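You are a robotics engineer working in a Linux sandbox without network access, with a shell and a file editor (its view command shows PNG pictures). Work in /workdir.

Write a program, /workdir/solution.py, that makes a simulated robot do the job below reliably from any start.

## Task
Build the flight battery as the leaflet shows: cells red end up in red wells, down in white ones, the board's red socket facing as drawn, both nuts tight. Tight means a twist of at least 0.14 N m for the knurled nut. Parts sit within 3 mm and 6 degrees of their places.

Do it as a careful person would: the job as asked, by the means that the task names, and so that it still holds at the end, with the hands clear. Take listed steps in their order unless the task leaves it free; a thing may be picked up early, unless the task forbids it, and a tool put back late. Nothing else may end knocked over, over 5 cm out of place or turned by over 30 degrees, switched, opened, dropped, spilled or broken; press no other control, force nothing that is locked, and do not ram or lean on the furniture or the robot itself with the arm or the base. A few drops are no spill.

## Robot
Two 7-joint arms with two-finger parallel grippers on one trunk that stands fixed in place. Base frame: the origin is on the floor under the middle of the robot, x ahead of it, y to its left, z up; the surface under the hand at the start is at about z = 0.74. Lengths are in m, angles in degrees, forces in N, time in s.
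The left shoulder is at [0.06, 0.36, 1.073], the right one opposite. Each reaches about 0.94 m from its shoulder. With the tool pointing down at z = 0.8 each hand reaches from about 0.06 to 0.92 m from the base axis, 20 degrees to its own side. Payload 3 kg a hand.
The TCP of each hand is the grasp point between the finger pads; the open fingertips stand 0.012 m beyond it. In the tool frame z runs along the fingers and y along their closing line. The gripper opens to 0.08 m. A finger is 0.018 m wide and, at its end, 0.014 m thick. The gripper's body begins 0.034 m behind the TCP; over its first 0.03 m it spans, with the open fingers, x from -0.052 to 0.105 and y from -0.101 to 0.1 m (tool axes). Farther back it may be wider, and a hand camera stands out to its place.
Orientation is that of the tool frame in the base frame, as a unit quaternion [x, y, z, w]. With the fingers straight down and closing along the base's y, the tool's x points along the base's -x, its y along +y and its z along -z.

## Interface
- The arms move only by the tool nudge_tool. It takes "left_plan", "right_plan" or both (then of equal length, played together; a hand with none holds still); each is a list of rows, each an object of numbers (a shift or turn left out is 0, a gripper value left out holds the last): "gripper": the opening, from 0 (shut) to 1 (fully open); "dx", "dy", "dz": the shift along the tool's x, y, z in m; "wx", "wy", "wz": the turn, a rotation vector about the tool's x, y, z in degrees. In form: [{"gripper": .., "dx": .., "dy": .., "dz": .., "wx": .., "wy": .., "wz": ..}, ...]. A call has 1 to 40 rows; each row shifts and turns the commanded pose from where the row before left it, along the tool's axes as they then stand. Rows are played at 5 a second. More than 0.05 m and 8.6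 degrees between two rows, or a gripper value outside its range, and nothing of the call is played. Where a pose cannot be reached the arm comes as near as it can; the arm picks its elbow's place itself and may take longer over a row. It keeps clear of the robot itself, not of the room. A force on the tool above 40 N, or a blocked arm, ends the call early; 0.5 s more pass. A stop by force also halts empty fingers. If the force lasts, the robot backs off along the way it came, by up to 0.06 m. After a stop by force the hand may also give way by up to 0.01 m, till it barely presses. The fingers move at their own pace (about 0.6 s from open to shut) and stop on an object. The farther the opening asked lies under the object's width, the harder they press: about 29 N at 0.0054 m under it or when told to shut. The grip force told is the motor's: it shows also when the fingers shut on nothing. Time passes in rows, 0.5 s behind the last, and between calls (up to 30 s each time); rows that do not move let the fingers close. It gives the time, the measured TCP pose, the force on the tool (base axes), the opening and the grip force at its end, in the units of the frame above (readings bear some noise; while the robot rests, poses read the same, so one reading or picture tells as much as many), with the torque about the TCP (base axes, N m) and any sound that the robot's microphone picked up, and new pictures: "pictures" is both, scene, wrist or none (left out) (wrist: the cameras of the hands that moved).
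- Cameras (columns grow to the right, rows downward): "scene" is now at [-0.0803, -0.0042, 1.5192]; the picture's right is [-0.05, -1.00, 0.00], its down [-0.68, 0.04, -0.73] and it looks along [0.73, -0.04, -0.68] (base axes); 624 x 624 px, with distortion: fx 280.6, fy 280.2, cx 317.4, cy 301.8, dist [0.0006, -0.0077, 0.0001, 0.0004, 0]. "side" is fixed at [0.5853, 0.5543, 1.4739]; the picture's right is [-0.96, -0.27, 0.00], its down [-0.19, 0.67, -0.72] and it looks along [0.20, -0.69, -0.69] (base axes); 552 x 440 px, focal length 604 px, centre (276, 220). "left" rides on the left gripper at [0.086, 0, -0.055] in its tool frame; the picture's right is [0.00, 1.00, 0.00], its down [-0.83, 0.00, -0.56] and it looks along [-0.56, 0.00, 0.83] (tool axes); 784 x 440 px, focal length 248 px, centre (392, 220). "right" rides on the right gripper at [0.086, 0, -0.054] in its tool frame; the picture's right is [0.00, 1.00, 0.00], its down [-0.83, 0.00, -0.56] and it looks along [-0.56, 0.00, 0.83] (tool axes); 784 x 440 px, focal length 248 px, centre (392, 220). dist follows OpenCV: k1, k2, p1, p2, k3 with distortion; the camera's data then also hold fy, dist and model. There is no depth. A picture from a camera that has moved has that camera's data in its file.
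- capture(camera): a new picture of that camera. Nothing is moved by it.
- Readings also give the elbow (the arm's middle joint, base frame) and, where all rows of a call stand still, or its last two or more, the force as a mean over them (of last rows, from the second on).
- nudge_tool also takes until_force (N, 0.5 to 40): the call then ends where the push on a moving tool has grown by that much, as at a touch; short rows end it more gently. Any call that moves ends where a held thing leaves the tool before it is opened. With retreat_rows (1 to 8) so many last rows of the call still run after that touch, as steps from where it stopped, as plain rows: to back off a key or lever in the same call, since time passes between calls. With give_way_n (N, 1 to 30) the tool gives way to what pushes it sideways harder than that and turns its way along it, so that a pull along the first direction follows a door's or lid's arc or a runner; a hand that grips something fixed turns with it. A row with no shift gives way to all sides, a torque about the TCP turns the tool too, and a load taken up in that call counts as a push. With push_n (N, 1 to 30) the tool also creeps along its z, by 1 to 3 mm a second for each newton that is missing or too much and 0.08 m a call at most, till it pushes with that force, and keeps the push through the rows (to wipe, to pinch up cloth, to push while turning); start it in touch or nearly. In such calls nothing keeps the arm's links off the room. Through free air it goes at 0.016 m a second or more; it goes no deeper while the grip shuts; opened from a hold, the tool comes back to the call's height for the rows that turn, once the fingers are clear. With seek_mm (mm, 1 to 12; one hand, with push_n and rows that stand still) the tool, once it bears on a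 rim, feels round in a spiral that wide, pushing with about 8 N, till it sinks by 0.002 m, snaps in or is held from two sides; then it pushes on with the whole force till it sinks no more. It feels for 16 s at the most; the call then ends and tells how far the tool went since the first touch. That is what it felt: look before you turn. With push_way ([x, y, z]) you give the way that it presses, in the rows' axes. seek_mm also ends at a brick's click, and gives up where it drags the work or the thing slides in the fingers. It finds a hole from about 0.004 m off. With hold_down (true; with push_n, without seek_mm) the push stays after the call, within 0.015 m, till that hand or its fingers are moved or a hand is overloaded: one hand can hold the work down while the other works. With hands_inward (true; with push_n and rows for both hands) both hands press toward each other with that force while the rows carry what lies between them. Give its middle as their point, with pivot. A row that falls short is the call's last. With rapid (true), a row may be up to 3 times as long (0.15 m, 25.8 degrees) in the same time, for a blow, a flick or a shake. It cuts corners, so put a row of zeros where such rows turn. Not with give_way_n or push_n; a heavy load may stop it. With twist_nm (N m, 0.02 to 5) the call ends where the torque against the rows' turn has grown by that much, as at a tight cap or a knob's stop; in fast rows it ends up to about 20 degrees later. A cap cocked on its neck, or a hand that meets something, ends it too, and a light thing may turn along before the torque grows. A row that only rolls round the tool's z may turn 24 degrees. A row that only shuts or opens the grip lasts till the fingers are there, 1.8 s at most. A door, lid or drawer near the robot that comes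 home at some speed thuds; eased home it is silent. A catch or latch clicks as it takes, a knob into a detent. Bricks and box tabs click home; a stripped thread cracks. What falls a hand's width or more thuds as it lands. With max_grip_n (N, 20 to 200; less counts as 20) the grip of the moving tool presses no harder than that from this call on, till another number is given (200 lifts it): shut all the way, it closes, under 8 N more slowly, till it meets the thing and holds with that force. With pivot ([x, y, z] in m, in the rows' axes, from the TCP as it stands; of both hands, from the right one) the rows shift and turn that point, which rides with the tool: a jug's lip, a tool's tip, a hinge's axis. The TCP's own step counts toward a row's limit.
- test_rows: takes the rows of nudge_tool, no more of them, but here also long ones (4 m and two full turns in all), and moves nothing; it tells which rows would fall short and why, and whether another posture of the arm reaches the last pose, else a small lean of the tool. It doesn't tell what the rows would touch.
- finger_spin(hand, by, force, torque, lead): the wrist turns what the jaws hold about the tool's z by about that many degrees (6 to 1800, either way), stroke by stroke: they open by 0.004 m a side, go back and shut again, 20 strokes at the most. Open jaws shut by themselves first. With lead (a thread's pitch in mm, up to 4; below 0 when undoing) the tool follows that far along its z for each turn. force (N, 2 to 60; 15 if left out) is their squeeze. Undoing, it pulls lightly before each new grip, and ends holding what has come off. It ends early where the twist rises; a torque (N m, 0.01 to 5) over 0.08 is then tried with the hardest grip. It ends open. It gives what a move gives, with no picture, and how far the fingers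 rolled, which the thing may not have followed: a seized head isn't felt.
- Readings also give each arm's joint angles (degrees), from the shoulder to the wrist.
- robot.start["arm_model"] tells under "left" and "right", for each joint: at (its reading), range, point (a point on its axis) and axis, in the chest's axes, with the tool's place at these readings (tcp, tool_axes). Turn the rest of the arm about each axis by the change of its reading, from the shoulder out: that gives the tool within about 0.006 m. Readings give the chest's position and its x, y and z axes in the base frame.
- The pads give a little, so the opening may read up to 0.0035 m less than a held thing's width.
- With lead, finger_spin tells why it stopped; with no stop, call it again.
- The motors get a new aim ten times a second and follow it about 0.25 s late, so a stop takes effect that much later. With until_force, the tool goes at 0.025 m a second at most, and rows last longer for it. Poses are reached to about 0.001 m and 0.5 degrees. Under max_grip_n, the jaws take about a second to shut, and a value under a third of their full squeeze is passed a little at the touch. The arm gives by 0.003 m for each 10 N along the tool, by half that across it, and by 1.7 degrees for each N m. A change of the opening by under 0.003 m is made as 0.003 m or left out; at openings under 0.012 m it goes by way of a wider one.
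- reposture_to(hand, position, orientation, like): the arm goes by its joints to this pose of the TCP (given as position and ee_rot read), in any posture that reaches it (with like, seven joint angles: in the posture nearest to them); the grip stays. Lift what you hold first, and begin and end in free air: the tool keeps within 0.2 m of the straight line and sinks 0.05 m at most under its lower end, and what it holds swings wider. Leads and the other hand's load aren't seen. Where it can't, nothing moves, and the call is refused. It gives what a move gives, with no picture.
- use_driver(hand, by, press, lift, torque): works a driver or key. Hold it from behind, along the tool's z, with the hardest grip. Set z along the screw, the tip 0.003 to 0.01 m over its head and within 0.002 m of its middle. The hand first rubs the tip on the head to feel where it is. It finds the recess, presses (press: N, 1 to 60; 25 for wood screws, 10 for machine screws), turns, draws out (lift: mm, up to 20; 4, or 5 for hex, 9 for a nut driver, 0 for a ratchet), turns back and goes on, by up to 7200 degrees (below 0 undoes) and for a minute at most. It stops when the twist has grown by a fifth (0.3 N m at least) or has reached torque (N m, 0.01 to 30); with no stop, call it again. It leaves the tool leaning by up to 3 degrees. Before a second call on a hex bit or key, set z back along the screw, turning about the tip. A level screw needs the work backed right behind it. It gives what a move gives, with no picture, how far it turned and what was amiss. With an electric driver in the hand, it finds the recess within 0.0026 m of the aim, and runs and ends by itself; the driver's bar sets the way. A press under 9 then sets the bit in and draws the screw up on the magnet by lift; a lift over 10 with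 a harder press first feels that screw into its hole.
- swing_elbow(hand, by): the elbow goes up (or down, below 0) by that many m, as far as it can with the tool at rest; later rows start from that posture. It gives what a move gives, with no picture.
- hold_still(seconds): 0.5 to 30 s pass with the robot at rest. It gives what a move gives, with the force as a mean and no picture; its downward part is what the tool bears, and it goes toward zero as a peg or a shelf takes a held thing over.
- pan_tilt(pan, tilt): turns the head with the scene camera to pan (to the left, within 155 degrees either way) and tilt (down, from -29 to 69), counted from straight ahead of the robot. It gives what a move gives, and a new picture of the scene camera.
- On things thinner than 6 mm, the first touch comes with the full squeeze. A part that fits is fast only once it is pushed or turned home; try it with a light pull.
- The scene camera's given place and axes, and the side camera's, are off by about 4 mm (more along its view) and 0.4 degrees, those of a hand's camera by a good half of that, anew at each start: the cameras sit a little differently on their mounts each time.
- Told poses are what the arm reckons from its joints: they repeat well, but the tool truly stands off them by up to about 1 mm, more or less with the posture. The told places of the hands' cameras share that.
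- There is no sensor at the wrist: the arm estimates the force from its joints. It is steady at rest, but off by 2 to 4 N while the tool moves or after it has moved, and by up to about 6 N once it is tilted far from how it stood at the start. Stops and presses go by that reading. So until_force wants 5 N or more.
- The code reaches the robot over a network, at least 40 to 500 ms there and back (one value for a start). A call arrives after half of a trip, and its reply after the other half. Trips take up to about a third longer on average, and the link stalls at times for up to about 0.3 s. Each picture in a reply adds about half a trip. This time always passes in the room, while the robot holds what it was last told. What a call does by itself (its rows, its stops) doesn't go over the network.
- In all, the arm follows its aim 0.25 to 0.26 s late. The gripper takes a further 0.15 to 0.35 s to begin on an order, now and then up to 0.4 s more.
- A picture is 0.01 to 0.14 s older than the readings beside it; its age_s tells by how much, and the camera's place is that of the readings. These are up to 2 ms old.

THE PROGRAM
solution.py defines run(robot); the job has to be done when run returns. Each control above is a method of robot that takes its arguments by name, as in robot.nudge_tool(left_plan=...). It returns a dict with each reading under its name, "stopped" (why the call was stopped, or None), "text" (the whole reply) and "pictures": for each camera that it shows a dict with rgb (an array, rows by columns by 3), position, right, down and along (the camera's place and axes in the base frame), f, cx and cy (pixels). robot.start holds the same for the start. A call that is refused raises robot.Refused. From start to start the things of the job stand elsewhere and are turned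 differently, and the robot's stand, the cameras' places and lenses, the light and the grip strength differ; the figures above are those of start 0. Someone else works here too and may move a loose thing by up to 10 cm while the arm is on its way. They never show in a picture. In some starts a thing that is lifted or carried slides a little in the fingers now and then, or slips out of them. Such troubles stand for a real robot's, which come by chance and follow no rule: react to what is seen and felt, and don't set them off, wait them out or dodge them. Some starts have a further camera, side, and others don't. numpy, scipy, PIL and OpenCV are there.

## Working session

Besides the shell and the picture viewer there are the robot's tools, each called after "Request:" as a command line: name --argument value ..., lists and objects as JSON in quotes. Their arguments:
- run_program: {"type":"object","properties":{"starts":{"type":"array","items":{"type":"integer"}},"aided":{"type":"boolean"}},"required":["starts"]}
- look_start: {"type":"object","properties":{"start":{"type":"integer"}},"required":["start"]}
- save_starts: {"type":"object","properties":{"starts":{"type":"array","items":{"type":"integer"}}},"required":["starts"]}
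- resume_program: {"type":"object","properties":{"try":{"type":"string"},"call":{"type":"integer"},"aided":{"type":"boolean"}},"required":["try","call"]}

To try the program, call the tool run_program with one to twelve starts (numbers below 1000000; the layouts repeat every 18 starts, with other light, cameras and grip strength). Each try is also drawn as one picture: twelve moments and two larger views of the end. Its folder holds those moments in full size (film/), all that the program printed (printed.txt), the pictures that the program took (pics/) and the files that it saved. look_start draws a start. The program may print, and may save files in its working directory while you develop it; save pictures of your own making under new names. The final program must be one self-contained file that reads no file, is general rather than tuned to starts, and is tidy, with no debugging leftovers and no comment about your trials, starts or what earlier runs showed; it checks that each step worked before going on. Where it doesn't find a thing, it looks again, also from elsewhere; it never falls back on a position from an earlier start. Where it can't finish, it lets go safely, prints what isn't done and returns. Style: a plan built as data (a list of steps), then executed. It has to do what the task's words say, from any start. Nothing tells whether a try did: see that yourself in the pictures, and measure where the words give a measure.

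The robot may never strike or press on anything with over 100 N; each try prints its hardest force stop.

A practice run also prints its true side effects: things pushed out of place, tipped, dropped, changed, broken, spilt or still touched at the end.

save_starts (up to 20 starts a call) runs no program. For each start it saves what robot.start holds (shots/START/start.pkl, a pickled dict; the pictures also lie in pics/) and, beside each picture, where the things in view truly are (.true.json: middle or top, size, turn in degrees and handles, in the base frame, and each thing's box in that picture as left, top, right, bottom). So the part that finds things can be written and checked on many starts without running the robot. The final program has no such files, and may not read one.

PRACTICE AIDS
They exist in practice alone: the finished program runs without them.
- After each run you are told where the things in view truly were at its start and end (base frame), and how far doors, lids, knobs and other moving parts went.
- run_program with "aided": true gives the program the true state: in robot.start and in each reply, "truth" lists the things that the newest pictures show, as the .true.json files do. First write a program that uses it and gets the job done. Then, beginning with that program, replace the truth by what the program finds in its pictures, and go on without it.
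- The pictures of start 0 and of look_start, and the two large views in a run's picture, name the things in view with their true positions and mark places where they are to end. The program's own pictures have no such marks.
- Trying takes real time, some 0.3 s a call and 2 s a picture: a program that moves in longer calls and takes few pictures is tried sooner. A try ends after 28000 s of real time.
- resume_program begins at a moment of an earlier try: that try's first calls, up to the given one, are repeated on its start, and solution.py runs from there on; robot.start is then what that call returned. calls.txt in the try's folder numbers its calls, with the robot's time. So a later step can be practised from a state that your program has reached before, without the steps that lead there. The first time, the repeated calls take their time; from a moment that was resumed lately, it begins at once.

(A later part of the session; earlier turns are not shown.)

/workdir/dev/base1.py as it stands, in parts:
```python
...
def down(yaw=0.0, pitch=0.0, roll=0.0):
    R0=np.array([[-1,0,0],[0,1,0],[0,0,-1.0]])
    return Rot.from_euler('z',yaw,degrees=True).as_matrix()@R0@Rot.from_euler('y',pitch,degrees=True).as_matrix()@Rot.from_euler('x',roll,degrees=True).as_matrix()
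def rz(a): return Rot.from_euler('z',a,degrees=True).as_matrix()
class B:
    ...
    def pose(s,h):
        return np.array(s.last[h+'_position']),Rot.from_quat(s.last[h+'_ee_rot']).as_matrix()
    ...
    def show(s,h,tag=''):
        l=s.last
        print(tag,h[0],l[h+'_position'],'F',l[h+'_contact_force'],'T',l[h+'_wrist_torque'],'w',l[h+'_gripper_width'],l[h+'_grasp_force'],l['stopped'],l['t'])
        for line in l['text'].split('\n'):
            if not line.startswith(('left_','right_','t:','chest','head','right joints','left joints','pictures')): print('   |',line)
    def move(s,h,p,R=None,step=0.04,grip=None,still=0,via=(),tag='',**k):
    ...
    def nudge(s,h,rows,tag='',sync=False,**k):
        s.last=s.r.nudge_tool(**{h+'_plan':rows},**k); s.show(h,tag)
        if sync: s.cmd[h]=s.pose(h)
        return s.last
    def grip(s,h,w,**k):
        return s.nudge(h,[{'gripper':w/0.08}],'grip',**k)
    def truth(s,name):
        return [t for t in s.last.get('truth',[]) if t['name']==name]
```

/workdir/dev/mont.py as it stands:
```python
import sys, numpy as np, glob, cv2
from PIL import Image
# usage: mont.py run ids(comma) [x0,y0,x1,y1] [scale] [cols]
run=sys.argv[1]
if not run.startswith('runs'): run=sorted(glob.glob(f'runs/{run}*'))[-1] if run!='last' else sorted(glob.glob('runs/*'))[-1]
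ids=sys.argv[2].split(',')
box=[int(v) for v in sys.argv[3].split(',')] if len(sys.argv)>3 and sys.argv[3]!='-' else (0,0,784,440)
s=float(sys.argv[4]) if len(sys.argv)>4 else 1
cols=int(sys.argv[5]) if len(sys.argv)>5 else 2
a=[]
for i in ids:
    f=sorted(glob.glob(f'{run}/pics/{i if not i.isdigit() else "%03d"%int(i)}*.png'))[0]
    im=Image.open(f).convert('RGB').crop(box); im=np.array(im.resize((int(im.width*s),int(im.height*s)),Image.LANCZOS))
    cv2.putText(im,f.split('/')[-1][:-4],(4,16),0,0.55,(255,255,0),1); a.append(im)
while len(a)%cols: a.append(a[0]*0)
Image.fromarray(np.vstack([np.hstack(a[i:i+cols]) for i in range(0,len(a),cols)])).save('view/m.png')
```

View /workdir/view/m.png

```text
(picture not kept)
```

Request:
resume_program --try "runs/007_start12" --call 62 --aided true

```text
start 12: the program ran to its end; ended at 185 s after 20 calls; force stops 0; side effects: none; picture: runs/008_start12/film.png
truly, at the start (base frame, m): pack base middle [0.603, -0.043, 0.78], turned -93.0 degrees; flight cell middle [0.663, 0.146, 0.776], turned -66.0 degrees; flight cell middle [0.679, 0.107, 0.776], turned -16.0 degrees; flight cell middle [0.701, 0.163, 0.776], turned 34.0 degrees; flight cell middle [0.718, 0.124, 0.776], turned 84.0 degrees; flight cell middle [0.739, 0.18, 0.776], turned 134.0 degrees; flight cell middle [0.756, 0.141, 0.776], turned -176.0 degrees; cell spacer middle [0.842, -0.338, 0.746], turned -89.0 degrees; contact board middle [0.782, -0.087, 0.748], turned -81.0 degrees; knurled nut middle [0.589, -0.287, 0.746], turned -150.0 degrees; knurled nut middle [0.674, -0.291, 0.746], turned 126.0 degrees; cell holder middle [0.709, 0.144, 0.748], turned -66.0 degrees
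truly, at the end (base frame, m): pack base middle [0.603, -0.042, 0.78], turned -93.0 degrees; flight cell middle [0.587, -0.017, 0.777], turned 177.0 degrees; flight cell middle [0.621, -0.019, 0.777], turned -133.0 degrees; flight cell middle [0.584, -0.065, 0.777], turned -83.0 degrees; flight cell middle [0.62, -0.043, 0.777], turned -34.0 degrees; flight cell middle [0.619, -0.067, 0.777], turned 16.0 degrees; flight cell middle [0.586, -0.041, 0.777], turned -73.0 degrees; cell spacer middle [0.603, -0.042, 0.806], turned -93.0 degrees; contact board middle [0.603, -0.042, 0.82], turned -93.0 degrees; knurled nut middle [0.589, -0.287, 0.746], turned -150.0 degrees; knurled nut middle [0.674, -0.291, 0.746], turned 126.0 degrees; cell holder middle [0.709, 0.144, 0.748], turned -66.0 degrees; flight battery leaflet middle [1.017, -0.064, 0.873], turned -93.0 degrees
 [0.02, 0.19, -0.03] w 0.0697 0.0 None 163.1
 err [-0.4  0.3 -0.3] [-0.16  0.    0.  ] r [0.6026, -0.0417, 0.8897] F [-0.7, 1.4, -1.3] T [-0.09, -0.19, 0.07] w 0.0697 0.0 None 164.6
[{'name': 'cell spacer', 'centre': [0.603, -0.042, 0.806], 'size': [0.112, 0.058, 0.011], 'yaw': -93.0, 'tilt': 0, 'foot_top_z': [0.8, 0.811]}] [{'name': 'pack base', 'centre': [0.603, -0.042, 0.78], 'size': [0.118, 0.074, 0.08], 'yaw': -93.0, 'tilt': 0, 'foot_top_z': [0.74, 0.82]}]
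 err [-0.8  0.6  0.2] [ 0.24 -0.1  -0.05] r [0.7812, -0.0864, 0.8902] F [0.1, 0.3, -1.6] T [-0.06, 0.01, 0.11] w 0.0398 0.0 None 167.5
 err [-0.8 -0.3 -0.3] [ 0.24 -0.1   0.06] r [0.7812, -0.0873, 0.8197] F [0.0, 1.2, -0.2] T [-0.02, 0.0, 0.01] w 0.0398 0.1 None 168.9
 err [-0.3 -0.5  0.1] [ 0.24 -0.1   0.06] r [0.7817, -0.0875, 0.7571] F [0.8, 1.1, -0.4] T [0.08, 0.06, -0.01] w 0.0398 0.1 None 170.8
grip r [0.7817, -0.0874, 0.7572] F [0.5, 0.9, -0.9] T [0.06, 0.05, -0.02] w 0.0234 22.9 None 172.3
 err [-1.3 -0.2 -0.1] [ 0.24 -0.1   0.06] r [0.7807, -0.0872, 0.8699] F [-0.7, 0.1, -0.7] T [0.11, -0.14, -0.02] w 0.0234 23.1 None 174.4
 err [-0.8 -0.2 -0.4] [-0.11  0.    0.02] r [0.6022, -0.0422, 0.8696] F [-0.1, -0.3, -0.3] T [0.06, 0.07, 0.12] w 0.0234 22.7 None 176.5
 err [-0.6  0.4 -0.2] [-0.11  0.    0.02] r [0.6024, -0.0416, 0.8418] F [1.9, 0.8, -1.0] T [0.01, 0.1, 0.09] w 0.0234 23.2 None 178.2
 err [-0.6  0.6 18.6] [ 0.11 -0.23 -0.09] r [0.6024, -0.0414, 0.8286] F [1.2, -0.1, -0.1] T [-0.18, 0.11, 0.09] w 0.0234 22.7 stopped in row 9 (right hand): the force on the tool changed by as much as was asked; the commanded pose now lies on the row's line, as far along as the tool got 181.0
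   | stopped in row 9 (right hand): the force on the tool changed by as much as was asked; the commanded pose now lies on the row's line, as far along as the tool got
grip r [0.6024, -0.0414, 0.8286] F [1.3, 0.3, -0.2] T [-0.17, 0.12, 0.1] w 0.0403 0.0 None 182.5
 err [ 0.  -0.1 -0.5] [ 0.11 -0.23 -0.09] r [0.603, -0.0421, 0.8895] F [1.8, 1.0, -2.1] T [0.1, 0.03, -0.18] w 0.0403 0.1 None 184.3
[{'name': 'cell spacer', 'centre': [0.603, -0.042, 0.806], 'size': [0.112, 0.058, 0.011], 'yaw': -93.0, 'tilt': 0, 'foot_top_z': [0.8, 0.811]}] [{'name': 'pack base', 'centre': [0.603, -0.042, 0.78], 'size': [0.118, 0.074, 0.08], 'yaw': -93.0, 'tilt': 0, 'foot_top_z': [0.74, 0.82]}] [{'name': 'contact board', 'centre': [0.603, -0.042, 0.82], 'size': [0.114, 0.058, 0.017], 'yaw': -93.0, 'tilt': 0, 'foot_top_z': [0.811, 0.828]}]
```

```bash
cd /workdir; grep -v '   |' $(ls -d runs/* | tail -1)/printed.txt | cut -c1-400 | grep -E 'stopped|^\[|grip' | sed 's/stopped in.*//' ; ls $(ls -d runs/* | tail -1)/pics/*.png | xargs -n1 basename | tr '\n' ' '
```

```text
grip r [0.8408, -0.3395, 0.7553] F [0.7, 0.5, -0.6] T [-0.01, 0.02, -0.07] w 0.0577 23.7 None 152.0
 err [ 0.3 -0.9 33. ] [-0.32  0.17 -0.08] r [0.6033, -0.0429, 0.833] F [1.0, 0.1, -0.3] T [0.03, 0.19, -0.03] w 0.0577 23.0 
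grip r [0.6033, -0.0429, 0.8328] F [1.0, 0.2, -0.3] T [0.02, 0.19, -0.03] w 0.0697 0.0 None 163.1
[{'name': 'cell spacer', 'centre': [0.603, -0.042, 0.806], 'size': [0.112, 0.058, 0.011], 'yaw': -93.0, 'tilt': 0, 'foot_top_z': [0.8, 0.811]}] [{'name': 'pack base', 'centre': [0.603, -0.042, 0.78], 'size': [0.118, 0.074, 0.08], 'yaw': -93.0, 'tilt': 0, 'foot_top_z': [0.74, 0.82]}]
grip r [0.7817, -0.0874, 0.7572] F [0.5, 0.9, -0.9] T [0.06, 0.05, -0.02] w 0.0234 22.9 None 172.3
 err [-0.6  0.6 18.6] [ 0.11 -0.23 -0.09] r [0.6024, -0.0414, 0.8286] F [1.2, -0.1, -0.1] T [-0.18, 0.11, 0.09] w 0.0234 22.7 
grip r [0.6024, -0.0414, 0.8286] F [1.3, 0.3, -0.2] T [-0.17, 0.12, 0.1] w 0.0403 0.0 None 182.5
[{'name': 'cell spacer', 'centre': [0.603, -0.042, 0.806], 'size': [0.112, 0.058, 0.011], 'yaw': -93.0, 'tilt': 0, 'foot_top_z': [0.8, 0.811]}] [{'name': 'pack base', 'centre': [0.603, -0.042, 0.78], 'size': [0.118, 0.074, 0.08], 'yaw': -93.0, 'tilt': 0, 'foot_top_z': [0.74, 0.82]}] [{'name': 'contact board', 'centre': [0.603, -0.042, 0.82], 'size': [0.114, 0.058, 0.017], 'yaw': -93.0, 'tilt': 0, 
083_right.png 086_right.png 087_right.png 090_right.png 091_right.png 092_right.png 093_right.png 096_right.png 098_right.png 099_right.png 102_right.png 103_right.png 104_right.png 105_right.png 108_right.png 
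```

```bash
cd /workdir; python3 dev/mont.py 008 090,091,092,102,103,104 162,40,622,440 1.2 3; cat dev/base1.py > solution.py; cat >> solution.py <<'EOF'
PARK={'left':[0.5,0.35,1.0],'right':[0.5,-0.35,1.0]}
def run(robot):
    b=B(robot)
    h='right'
    bc=np.array([0.603,-0.042,0]); by=-93
    n=[0.589,-0.287]; R=down(0)
    b.move(h,n+[0.89],R,grip=0.04)
    b.move(h,n+[0.80],R,pictures='wrist',still=1)
    b.move(h,n+[0.7555],R,step=0.02,pictures='wrist',still=1)
    b.grip(h,0.0)
    b.move(h,n+[0.87],R,step=0.02,pictures='wrist',still=1)
    s=bc+rz(by)@[0.048,0,0]; s[0]+=0.0003
    R=down(by+90)
    b.move(h,[s[0],s[1],0.87],R,pictures='wrist',still=1)
    b.move(h,[s[0],s[1],0.840],R,step=0.01,pictures='wrist',still=1)
    b.move(h,[s[0],s[1],0.82],R,step=0.002,until_force=6,pictures='wrist')
    print(b.truth('knurled nut'))
    for i in range(4):
        b.last=robot.finger_spin(hand=h,by=720,lead=0.7,torque=0.2); b.show(h,'spin'); print(b.last[h+'_ee_rot'])
        b.last=robot.nudge_tool(right_plan=[{'dx':0}],pictures='wrist')
        print(b.truth('knurled nut'),b.truth('pack base'))
EOF
```

```text
(no output)
```

View /workdir/view/m.png

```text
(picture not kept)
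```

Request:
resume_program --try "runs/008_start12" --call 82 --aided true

```text
start 12: the program ran to its end; ended at 412 s after 16 calls; force stops 0; side effects: none; picture: runs/009_start12/film.png
truly, at the start (base frame, m): pack base middle [0.603, -0.043, 0.78], turned -93.0 degrees; flight cell middle [0.663, 0.146, 0.776], turned -66.0 degrees; flight cell middle [0.679, 0.107, 0.776], turned -16.0 degrees; flight cell middle [0.701, 0.163, 0.776], turned 34.0 degrees; flight cell middle [0.718, 0.124, 0.776], turned 84.0 degrees; flight cell middle [0.739, 0.18, 0.776], turned 134.0 degrees; flight cell middle [0.756, 0.141, 0.776], turned -176.0 degrees; cell spacer middle [0.842, -0.338, 0.746], turned -89.0 degrees; contact board middle [0.782, -0.087, 0.748], turned -81.0 degrees; knurled nut middle [0.589, -0.287, 0.746], turned -150.0 degrees; knurled nut middle [0.674, -0.291, 0.746], turned 126.0 degrees; cell holder middle [0.709, 0.144, 0.748], turned -66.0 degrees
truly, at the end (base frame, m): pack base middle [0.603, -0.049, 0.78], turned -99.0 degrees; flight cell middle [0.589, -0.023, 0.777], turned 172.0 degrees; flight cell middle [0.624, -0.028, 0.777], turned -138.0 degrees; flight cell middle [0.582, -0.07, 0.777], turned -87.0 degrees; flight cell middle [0.62, -0.052, 0.777], turned -39.0 degrees; flight cell middle [0.617, -0.075, 0.777], turned 9.0 degrees; flight cell middle [0.586, -0.046, 0.777], turned -78.0 degrees; cell spacer middle [0.603, -0.05, 0.811], turned -99.0 degrees; contact board middle [0.603, -0.052, 0.826], turned -99.0 degrees; knurled nut middle [0.596, -0.097, 0.818], turned -135.0 degrees; knurled nut middle [0.674, -0.291, 0.746], turned 126.0 degrees; cell holder middle [0.709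, 0.144, 0.748], turned -66.0 degrees; flight battery leaflet middle [1.017, -0.064, 0.873], turned -93.0 degrees
-0.291, 0.746], 'size': [0.019, 0.02, 0.013], 'yaw': 126.0, 'tilt': 0, 'foot_top_z': [0.74, 0.753]}]
spin r [0.5994, -0.0923, 0.8321] F [1.1, 2.0, -0.3] T [0.05, -0.09, -0.1] w 0.0307 0.1 None 249.0
   | fingers rolled: 720.0
   | strokes: 6
[0.033, 0.999, -0.002, -0.004]
[{'name': 'knurled nut', 'centre': [0.599, -0.092, 0.823], 'size': [0.019, 0.02, 0.013], 'yaw': -165.0, 'tilt': 0, 'foot_top_z': [0.816, 0.829]}, {'name': 'knurled nut', 'centre': [0.674, -0.291, 0.746], 'size': [0.019, 0.02, 0.013], 'yaw': 126.0, 'tilt': 0, 'foot_top_z': [0.74, 0.753]}] [{'name': 'pack base', 'centre': [0.603, -0.044, 0.78], 'size': [0.118, 0.074, 0.08], 'yaw': -95.0, 'tilt': 0, 'foot_top_z': [0.74, 0.82]}]
spin r [0.5983, -0.0928, 0.831] F [0.1, 1.9, -0.4] T [-0.09, -0.27, 0.04] w 0.0296 0.0 None 300.0
   | fingers rolled: 720.0
   | strokes: 6
[0.04, 0.999, -0.002, -0.007]
[{'name': 'knurled nut', 'centre': [0.599, -0.093, 0.821], 'size': [0.019, 0.02, 0.013], 'yaw': -166.0, 'tilt': 0, 'foot_top_z': [0.815, 0.828]}, {'name': 'knurled nut', 'centre': [0.674, -0.291, 0.746], 'size': [0.019, 0.02, 0.013], 'yaw': 126.0, 'tilt': 0, 'foot_top_z': [0.74, 0.753]}] [{'name': 'pack base', 'centre': [0.603, -0.045, 0.78], 'size': [0.118, 0.074, 0.08], 'yaw': -95.0, 'tilt': 0, 'foot_top_z': [0.74, 0.82]}]
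spin r [0.5976, -0.0945, 0.8288] F [1.0, 0.9, -0.6] T [-0.24, 0.0, 0.06] w 0.0296 0.2 None 350.1
   | fingers rolled: 720.0
   | strokes: 6
[0.044, 0.999, -0.009, -0.004]
[{'name': 'knurled nut', 'centre': [0.598, -0.095, 0.82], 'size': [0.019, 0.02, 0.013], 'yaw': -167.0, 'tilt': 0, 'foot_top_z': [0.813, 0.826]}, {'name': 'knurled nut', 'centre': [0.674, -0.291, 0.746], 'size': [0.019, 0.02, 0.013], 'yaw': 126.0, 'tilt': 0, 'foot_top_z': [0.74, 0.753]}] [{'name': 'pack base', 'centre': [0.603, -0.047, 0.78], 'size': [0.118, 0.074, 0.08], 'yaw': -95.0, 'tilt': 0, 'foot_top_z': [0.74, 0.82]}]
spin r [0.596, -0.0953, 0.8292] F [1.4, 1.8, 1.3] T [-0.23, 0.2, -0.03] w 0.0302 0.0 None 410.6
   | fingers rolled: 720.0
   | strokes: 7
[-0.46, 0.888, -0.009, -0.007]
[{'name': 'knurled nut', 'centre': [0.596, -0.097, 0.818], 'size': [0.019, 0.02, 0.013], 'yaw': -135.0, 'tilt': 0, 'foot_top_z': [0.812, 0.825]}, {'name': 'knurled nut', 'centre': [0.674, -0.291, 0.746], 'size': [0.019, 0.02, 0.013], 'yaw': 126.0, 'tilt': 0, 'foot_top_z': [0.74, 0.753]}] [{'name': 'pack base', 'centre': [0.603, -0.049, 0.78], 'size': [0.118, 0.074, 0.08], 'yaw': -99.0, 'tilt': 0, 'foot_top_z': [0.74, 0.82]}]
```

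```bash
cd /workdir; cat $(ls -d runs/* | tail -1)/printed.txt | sed "s/'size': [^]]*],//g; s/'name': //g" | cut -c1-420 | tail -n +7 ; ls $(ls -d runs/* | tail -1)/pics/*.png | xargs -n1 basename | tr '\n' ' '
```

```text
 err [-0.5  0.2  0.3] [-0.34  0.12  0.36] r [0.6003, -0.0897, 0.8403] F [1.9, 0.8, -0.9] T [-0.22, 0.01, 0.06] w 0.019 22.8 None 197.5
 err [-0.2 -0.8 13.1] [-0.23  0.12  0.36] r [0.6006, -0.0907, 0.8331] F [1.0, -0.5, 1.7] T [-0.08, 0.02, 0.13] w 0.0187 22.9 stopped in row 6 (right hand): the force on the tool changed by as much as was asked; the commanded pose now lies on the row's line, as far along as the tool got 199.6
   | stopped in row 6 (right hand): the force on the tool changed by as much as was asked; the commanded pose now lies on the row's line, as far along as the tool got
[{'knurled nut', 'centre': [0.601, -0.091, 0.824],  'yaw': -158.0, 'tilt': 0, 'foot_top_z': [0.818, 0.831]}, {'knurled nut', 'centre': [0.674, -0.291, 0.746],  'yaw': 126.0, 'tilt': 0, 'foot_top_z': [0.74, 0.753]}]
spin r [0.5994, -0.0923, 0.8321] F [1.1, 2.0, -0.3] T [0.05, -0.09, -0.1] w 0.0307 0.1 None 249.0
   | fingers rolled: 720.0
   | strokes: 6
[0.033, 0.999, -0.002, -0.004]
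[{'knurled nut', 'centre': [0.599, -0.092, 0.823],  'yaw': -165.0, 'tilt': 0, 'foot_top_z': [0.816, 0.829]}, {'knurled nut', 'centre': [0.674, -0.291, 0.746],  'yaw': 126.0, 'tilt': 0, 'foot_top_z': [0.74, 0.753]}] [{'pack base', 'centre': [0.603, -0.044, 0.78],  'yaw': -95.0, 'tilt': 0, 'foot_top_z': [0.74, 0.82]}]
spin r [0.5983, -0.0928, 0.831] F [0.1, 1.9, -0.4] T [-0.09, -0.27, 0.04] w 0.0296 0.0 None 300.0
   | fingers rolled: 720.0
   | strokes: 6
[0.04, 0.999, -0.002, -0.007]
[{'knurled nut', 'centre': [0.599, -0.093, 0.821],  'yaw': -166.0, 'tilt': 0, 'foot_top_z': [0.815, 0.828]}, {'knurled nut', 'centre': [0.674, -0.291, 0.746],  'yaw': 126.0, 'tilt': 0, 'foot_top_z': [0.74, 0.753]}] [{'pack base', 'centre': [0.603, -0.045, 0.78],  'yaw': -95.0, 'tilt': 0, 'foot_top_z': [0.74, 0.82]}]
spin r [0.5976, -0.0945, 0.8288] F [1.0, 0.9, -0.6] T [-0.24, 0.0, 0.06] w 0.0296 0.2 None 350.1
   | fingers rolled: 720.0
   | strokes: 6
[0.044, 0.999, -0.009, -0.004]
[{'knurled nut', 'centre': [0.598, -0.095, 0.82],  'yaw': -167.0, 'tilt': 0, 'foot_top_z': [0.813, 0.826]}, {'knurled nut', 'centre': [0.674, -0.291, 0.746],  'yaw': 126.0, 'tilt': 0, 'foot_top_z': [0.74, 0.753]}] [{'pack base', 'centre': [0.603, -0.047, 0.78],  'yaw': -95.0, 'tilt': 0, 'foot_top_z': [0.74, 0.82]}]
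spin r [0.596, -0.0953, 0.8292] F [1.4, 1.8, 1.3] T [-0.23, 0.2, -0.03] w 0.0302 0.0 None 410.6
   | fingers rolled: 720.0
   | strokes: 7
[-0.46, 0.888, -0.009, -0.007]
[{'knurled nut', 'centre': [0.596, -0.097, 0.818],  'yaw': -135.0, 'tilt': 0, 'foot_top_z': [0.812, 0.825]}, {'knurled nut', 'centre': [0.674, -0.291, 0.746],  'yaw': 126.0, 'tilt': 0, 'foot_top_z': [0.74, 0.753]}] [{'pack base', 'centre': [0.603, -0.049, 0.78],  'yaw': -99.0, 'tilt': 0, 'foot_top_z': [0.74, 0.82]}]
109_right.png 111_right.png 113_right.png 115_right.png 116_right.png 117_right.png 118_right.png 122_right.png 125_right.png 128_right.png 131_right.png 
```

```bash
cd /workdir; python3 dev/mont.py 009 113,116,117,118,128,131 222,140,622,440 1.4 3
```

```text
(no output)
```

View /workdir/view/m.png

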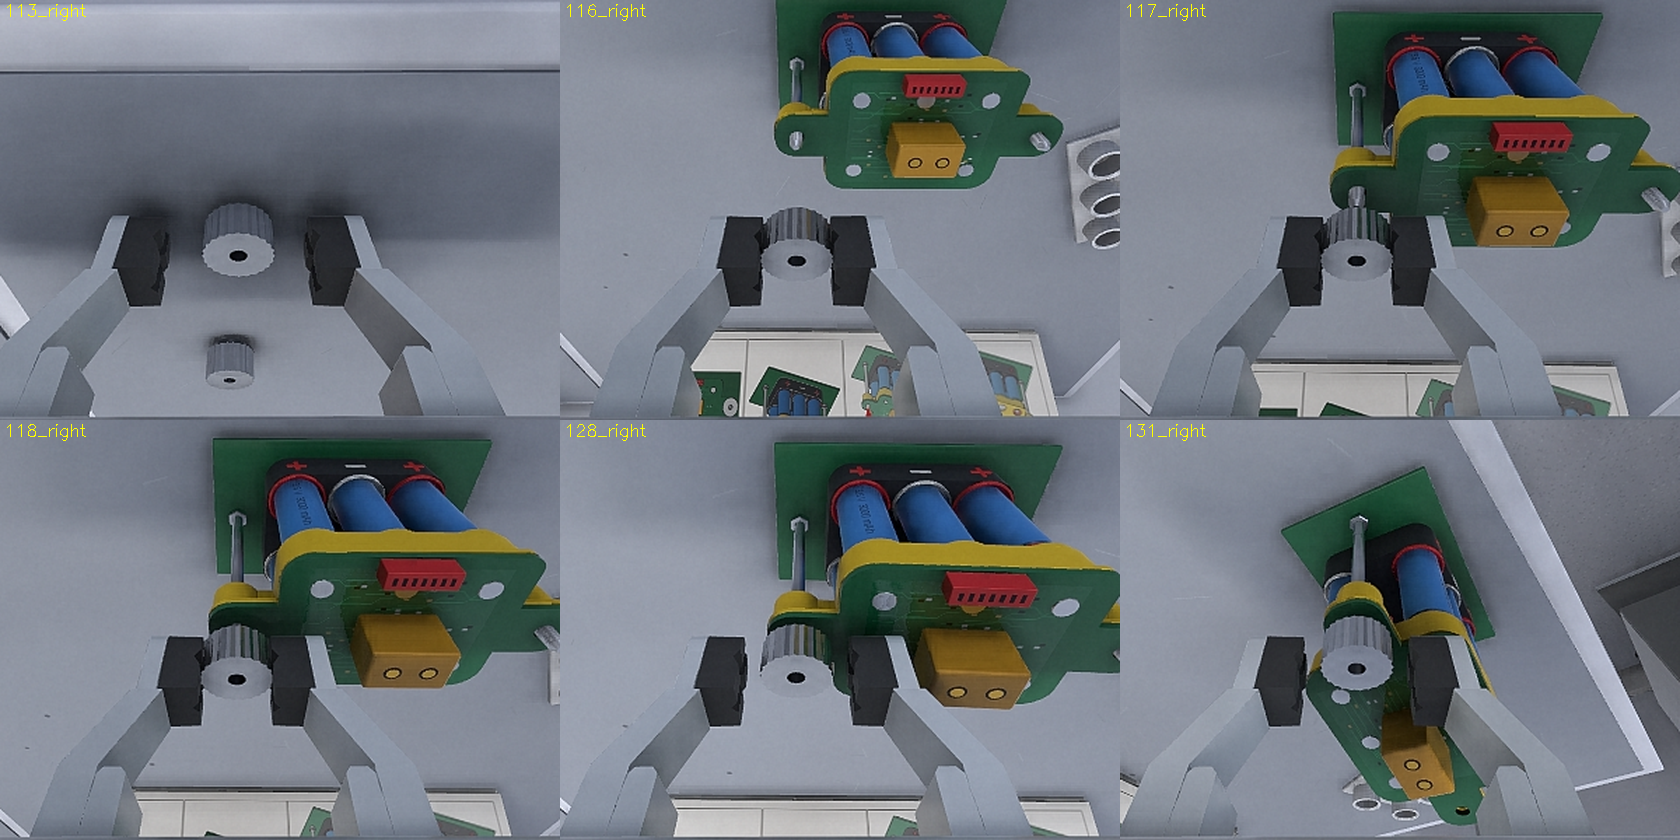

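```bash
cd /workdir; sed -n 82,93p runs/009_start12/calls.txt; cat dev/base1.py > solution.py; cat >> solution.py <<'EOF'
def tr(b):
    print('     ',[(t['name'][:6],t['centre'],t['yaw'],t['tilt'],t['foot_top_z']) for t in b.last['truth'] if t['name'] in('knurled nut','pack base','contact board')])
def yaw_of(b,h):
    R=b.pose(h)[1]; return np.degrees(np.arctan2(-R[1,0],-R[0,0]))
def turn(b,h,deg,per=24,lead=0.0007,**k):
    n=int(np.ceil(abs(deg)/per))
    b.nudge(h,[{'wz':deg/n,'dz':lead*deg/n/360}]*n,'turn %d'%deg,**k); print('      yaw',round(yaw_of(b,h),1))
def run(robot):
    b=B(robot)
    h='right'
    bc=np.array([0.603,-0.042,0]); by=-93
    turn(b,h,90,pictures='wrist'); tr(b)
    for i in range(6):
        b.grip(h,0.028); turn(b,h,-240,lead=0); b.grip(h,0.0); turn(b,h,240,twist_nm=0.1,pictures='wrist'); tr(b)
    b.grip(h,0.03); b.cmd[h]=b.pose(h)
    p=b.cmd[h][0]
    b.move(h,[p[0],p[1],0.89])
    n=[0.674,-0.291]; R=down(0)
    b.move(h,n+[0.89],R,grip=0.04)
    b.move(h,n+[0.7555],R,step=0.02,still=1)
    b.grip(h,0.0)
    b.move(h,n+[0.87],R,step=0.02,still=1)
    b.move(h,[0.6,0,0.87],down(0),pictures='wrist')
    t=b.truth('pack base')[0]; print(t)
    s=np.array(t['centre'])+rz(t['yaw'])@[-0.048,0,0]
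    b.move(h,[s[0],s[1],0.840],R,step=0.01,pictures='wrist',still=1)
    b.move(h,[s[0],s[1],0.82],R,step=0.002,until_force=6,pictures='wrist'); tr(b)
    turn(b,h,80,pictures='wrist'); tr(b)
    for i in range(7):
        b.grip(h,0.028); turn(b,h,-240,lead=0); b.grip(h,0.0); turn(b,h,240,twist_nm=0.1,pictures='wrist'); tr(b)
EOF
```

```text
82 184.3 s nudge_tool
83 186.7 s nudge_tool
84 188.2 s nudge_tool
85 189.9 s nudge_tool
86 191.4 s nudge_tool
87 193.5 s nudge_tool
88 195.6 s nudge_tool
89 197.5 s nudge_tool
90 199.6 s nudge_tool
91 249.0 s finger_spin
92 250.0 s nudge_tool
93 300.0 s finger_spin
```

Request:
resume_program --try "runs/009_start12" --call 90 --aided true

```text
start 12: the program ran to its end; ended at 321 s after 63 calls; force stops 0; side effects: pack nut2 is still touched; picture: runs/010_start12/film.png
truly, at the start (base frame, m): pack base middle [0.603, -0.043, 0.78], turned -93.0 degrees; flight cell middle [0.663, 0.146, 0.776], turned -66.0 degrees; flight cell middle [0.679, 0.107, 0.776], turned -16.0 degrees; flight cell middle [0.701, 0.163, 0.776], turned 34.0 degrees; flight cell middle [0.718, 0.124, 0.776], turned 84.0 degrees; flight cell middle [0.739, 0.18, 0.776], turned 134.0 degrees; flight cell middle [0.756, 0.141, 0.776], turned -176.0 degrees; cell spacer middle [0.842, -0.338, 0.746], turned -89.0 degrees; contact board middle [0.782, -0.087, 0.748], turned -81.0 degrees; knurled nut middle [0.589, -0.287, 0.746], turned -150.0 degrees; knurled nut middle [0.674, -0.291, 0.746], turned 126.0 degrees; cell holder middle [0.709, 0.144, 0.748], turned -66.0 degrees
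truly, at the end (base frame, m): pack base middle [0.606, -0.041, 0.78], turned -92.0 degrees; flight cell middle [0.589, -0.017, 0.778], turned 178.0 degrees; flight cell middle [0.624, -0.018, 0.778], turned -132.0 degrees; flight cell middle [0.587, -0.065, 0.778], turned -81.0 degrees; flight cell middle [0.623, -0.042, 0.778], turned -33.0 degrees; flight cell middle [0.622, -0.066, 0.778], turned 17.0 degrees; flight cell middle [0.588, -0.041, 0.778], turned -72.0 degrees; cell spacer middle [0.605, -0.041, 0.806], turned -92.0 degrees; contact board middle [0.605, -0.041, 0.82], turned -92.0 degrees; knurled nut middle [0.604, -0.089, 0.823], turned 2.0 degrees; knurled nut middle [0.607, 0.007, 0.822], turned 157.0 degrees; cell holder middle [0.709, 0.144, 0.748], turned -66.0 degrees; flight battery leaflet middle [1.017, -0.064, 0.873], turned -93.0 degrees
0.823], 3.0, 0, [0.817, 0.83]), ('knurle', [0.606, 0.007, 0.823], -80.0, 0, [0.816, 0.83])]
grip r [0.6066, 0.0057, 0.8324] F [1.7, 0.9, -1.8] T [0.03, 0.11, -0.17] w 0.0281 0.1 None 299.3
turn -240 r [0.6064, 0.006, 0.8325] F [1.1, -0.6, -1.8] T [0.18, 0.08, -0.11] w 0.0281 0.0 None 302.1
      yaw -83.8
grip r [0.6063, 0.0061, 0.8325] F [-0.1, 0.0, -0.7] T [0.08, 0.14, -0.17] w 0.0192 23.3 None 303.5
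turn 240 r [0.6063, 0.0063, 0.8324] F [2.1, 1.9, -1.0] T [-0.09, 0.22, -0.01] w 0.0192 22.8 stopped in row 2 (right hand): the torque grew by the amount asked; the commanded pose is now the measured one 304.5
   | stopped in row 2 (right hand): the torque grew by the amount asked; the commanded pose is now the measured one
      yaw -91.1
      [('pack b', [0.606, -0.041, 0.78], -91.0, 0, [0.74, 0.821]), ('contac', [0.605, -0.04, 0.82], -91.0, 0, [0.811, 0.828]), ('knurle', [0.605, -0.089, 0.823], 3.0, 0, [0.817, 0.83]), ('knurle', [0.606, 0.007, 0.823], -87.0, 0, [0.816, 0.829])]
grip r [0.6063, 0.0064, 0.8324] F [2.4, 1.4, -0.9] T [0.01, 0.0, -0.03] w 0.0281 0.1 None 305.8
turn -240 r [0.6066, 0.0057, 0.8327] F [0.7, 1.8, -0.3] T [-0.22, -0.01, 0.13] w 0.0281 0.0 None 307.6
   | right hand out of reach, approached as far as the arm can: row 1 (row 1: joint 7 at its end (1 is at the shoulder); short by 0.0 m and 12.0 degrees)
      yaw -79.2
grip r [0.6062, 0.0061, 0.8326] F [0.4, 3.4, -0.4] T [-0.32, -0.02, 0.2] w 0.0192 22.9 None 308.9
turn 240 r [0.6066, 0.0066, 0.8321] F [0.8, 3.0, 0.4] T [-0.18, -0.11, 0.02] w 0.019 22.9 None 311.7
      yaw 40.9
      [('pack b', [0.604, -0.043, 0.78], -91.0, 0, [0.74, 0.821]), ('contac', [0.604, -0.043, 0.82], -91.0, 0, [0.811, 0.829]), ('knurle', [0.603, -0.091, 0.823], 3.0, 0, [0.817, 0.83]), ('knurle', [0.605, 0.005, 0.822], 35.0, 0, [0.816, 0.829])]
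grip r [0.6068, 0.0061, 0.8325] F [1.1, 0.1, -0.5] T [-0.11, 0.02, 0.0] w 0.0281 0.0 None 313.5
turn -240 r [0.6068, 0.0053, 0.8326] F [0.6, 0.3, -1.0] T [-0.03, 0.04, -0.14] w 0.0281 0.1 None 316.3
      yaw -78.7
grip r [0.6067, 0.0058, 0.8327] F [-0.7, 0.6, -0.3] T [0.06, -0.03, 0.1] w 0.019 22.8 None 317.7
turn 240 r [0.6067, 0.0062, 0.8323] F [1.2, 0.4, -0.3] T [-0.15, 0.07, 0.13] w 0.019 23.0 None 320.5
      yaw 40.6
      [('pack b', [0.606, -0.041, 0.78], -92.0, 0, [0.74, 0.821]), ('contac', [0.605, -0.041, 0.82], -92.0, 0, [0.811, 0.829]), ('knurle', [0.604, -0.089, 0.823], 2.0, 0, [0.817, 0.83]), ('knurle', [0.607, 0.007, 0.822], 157.0, 0, [0.815, 0.828])]
```

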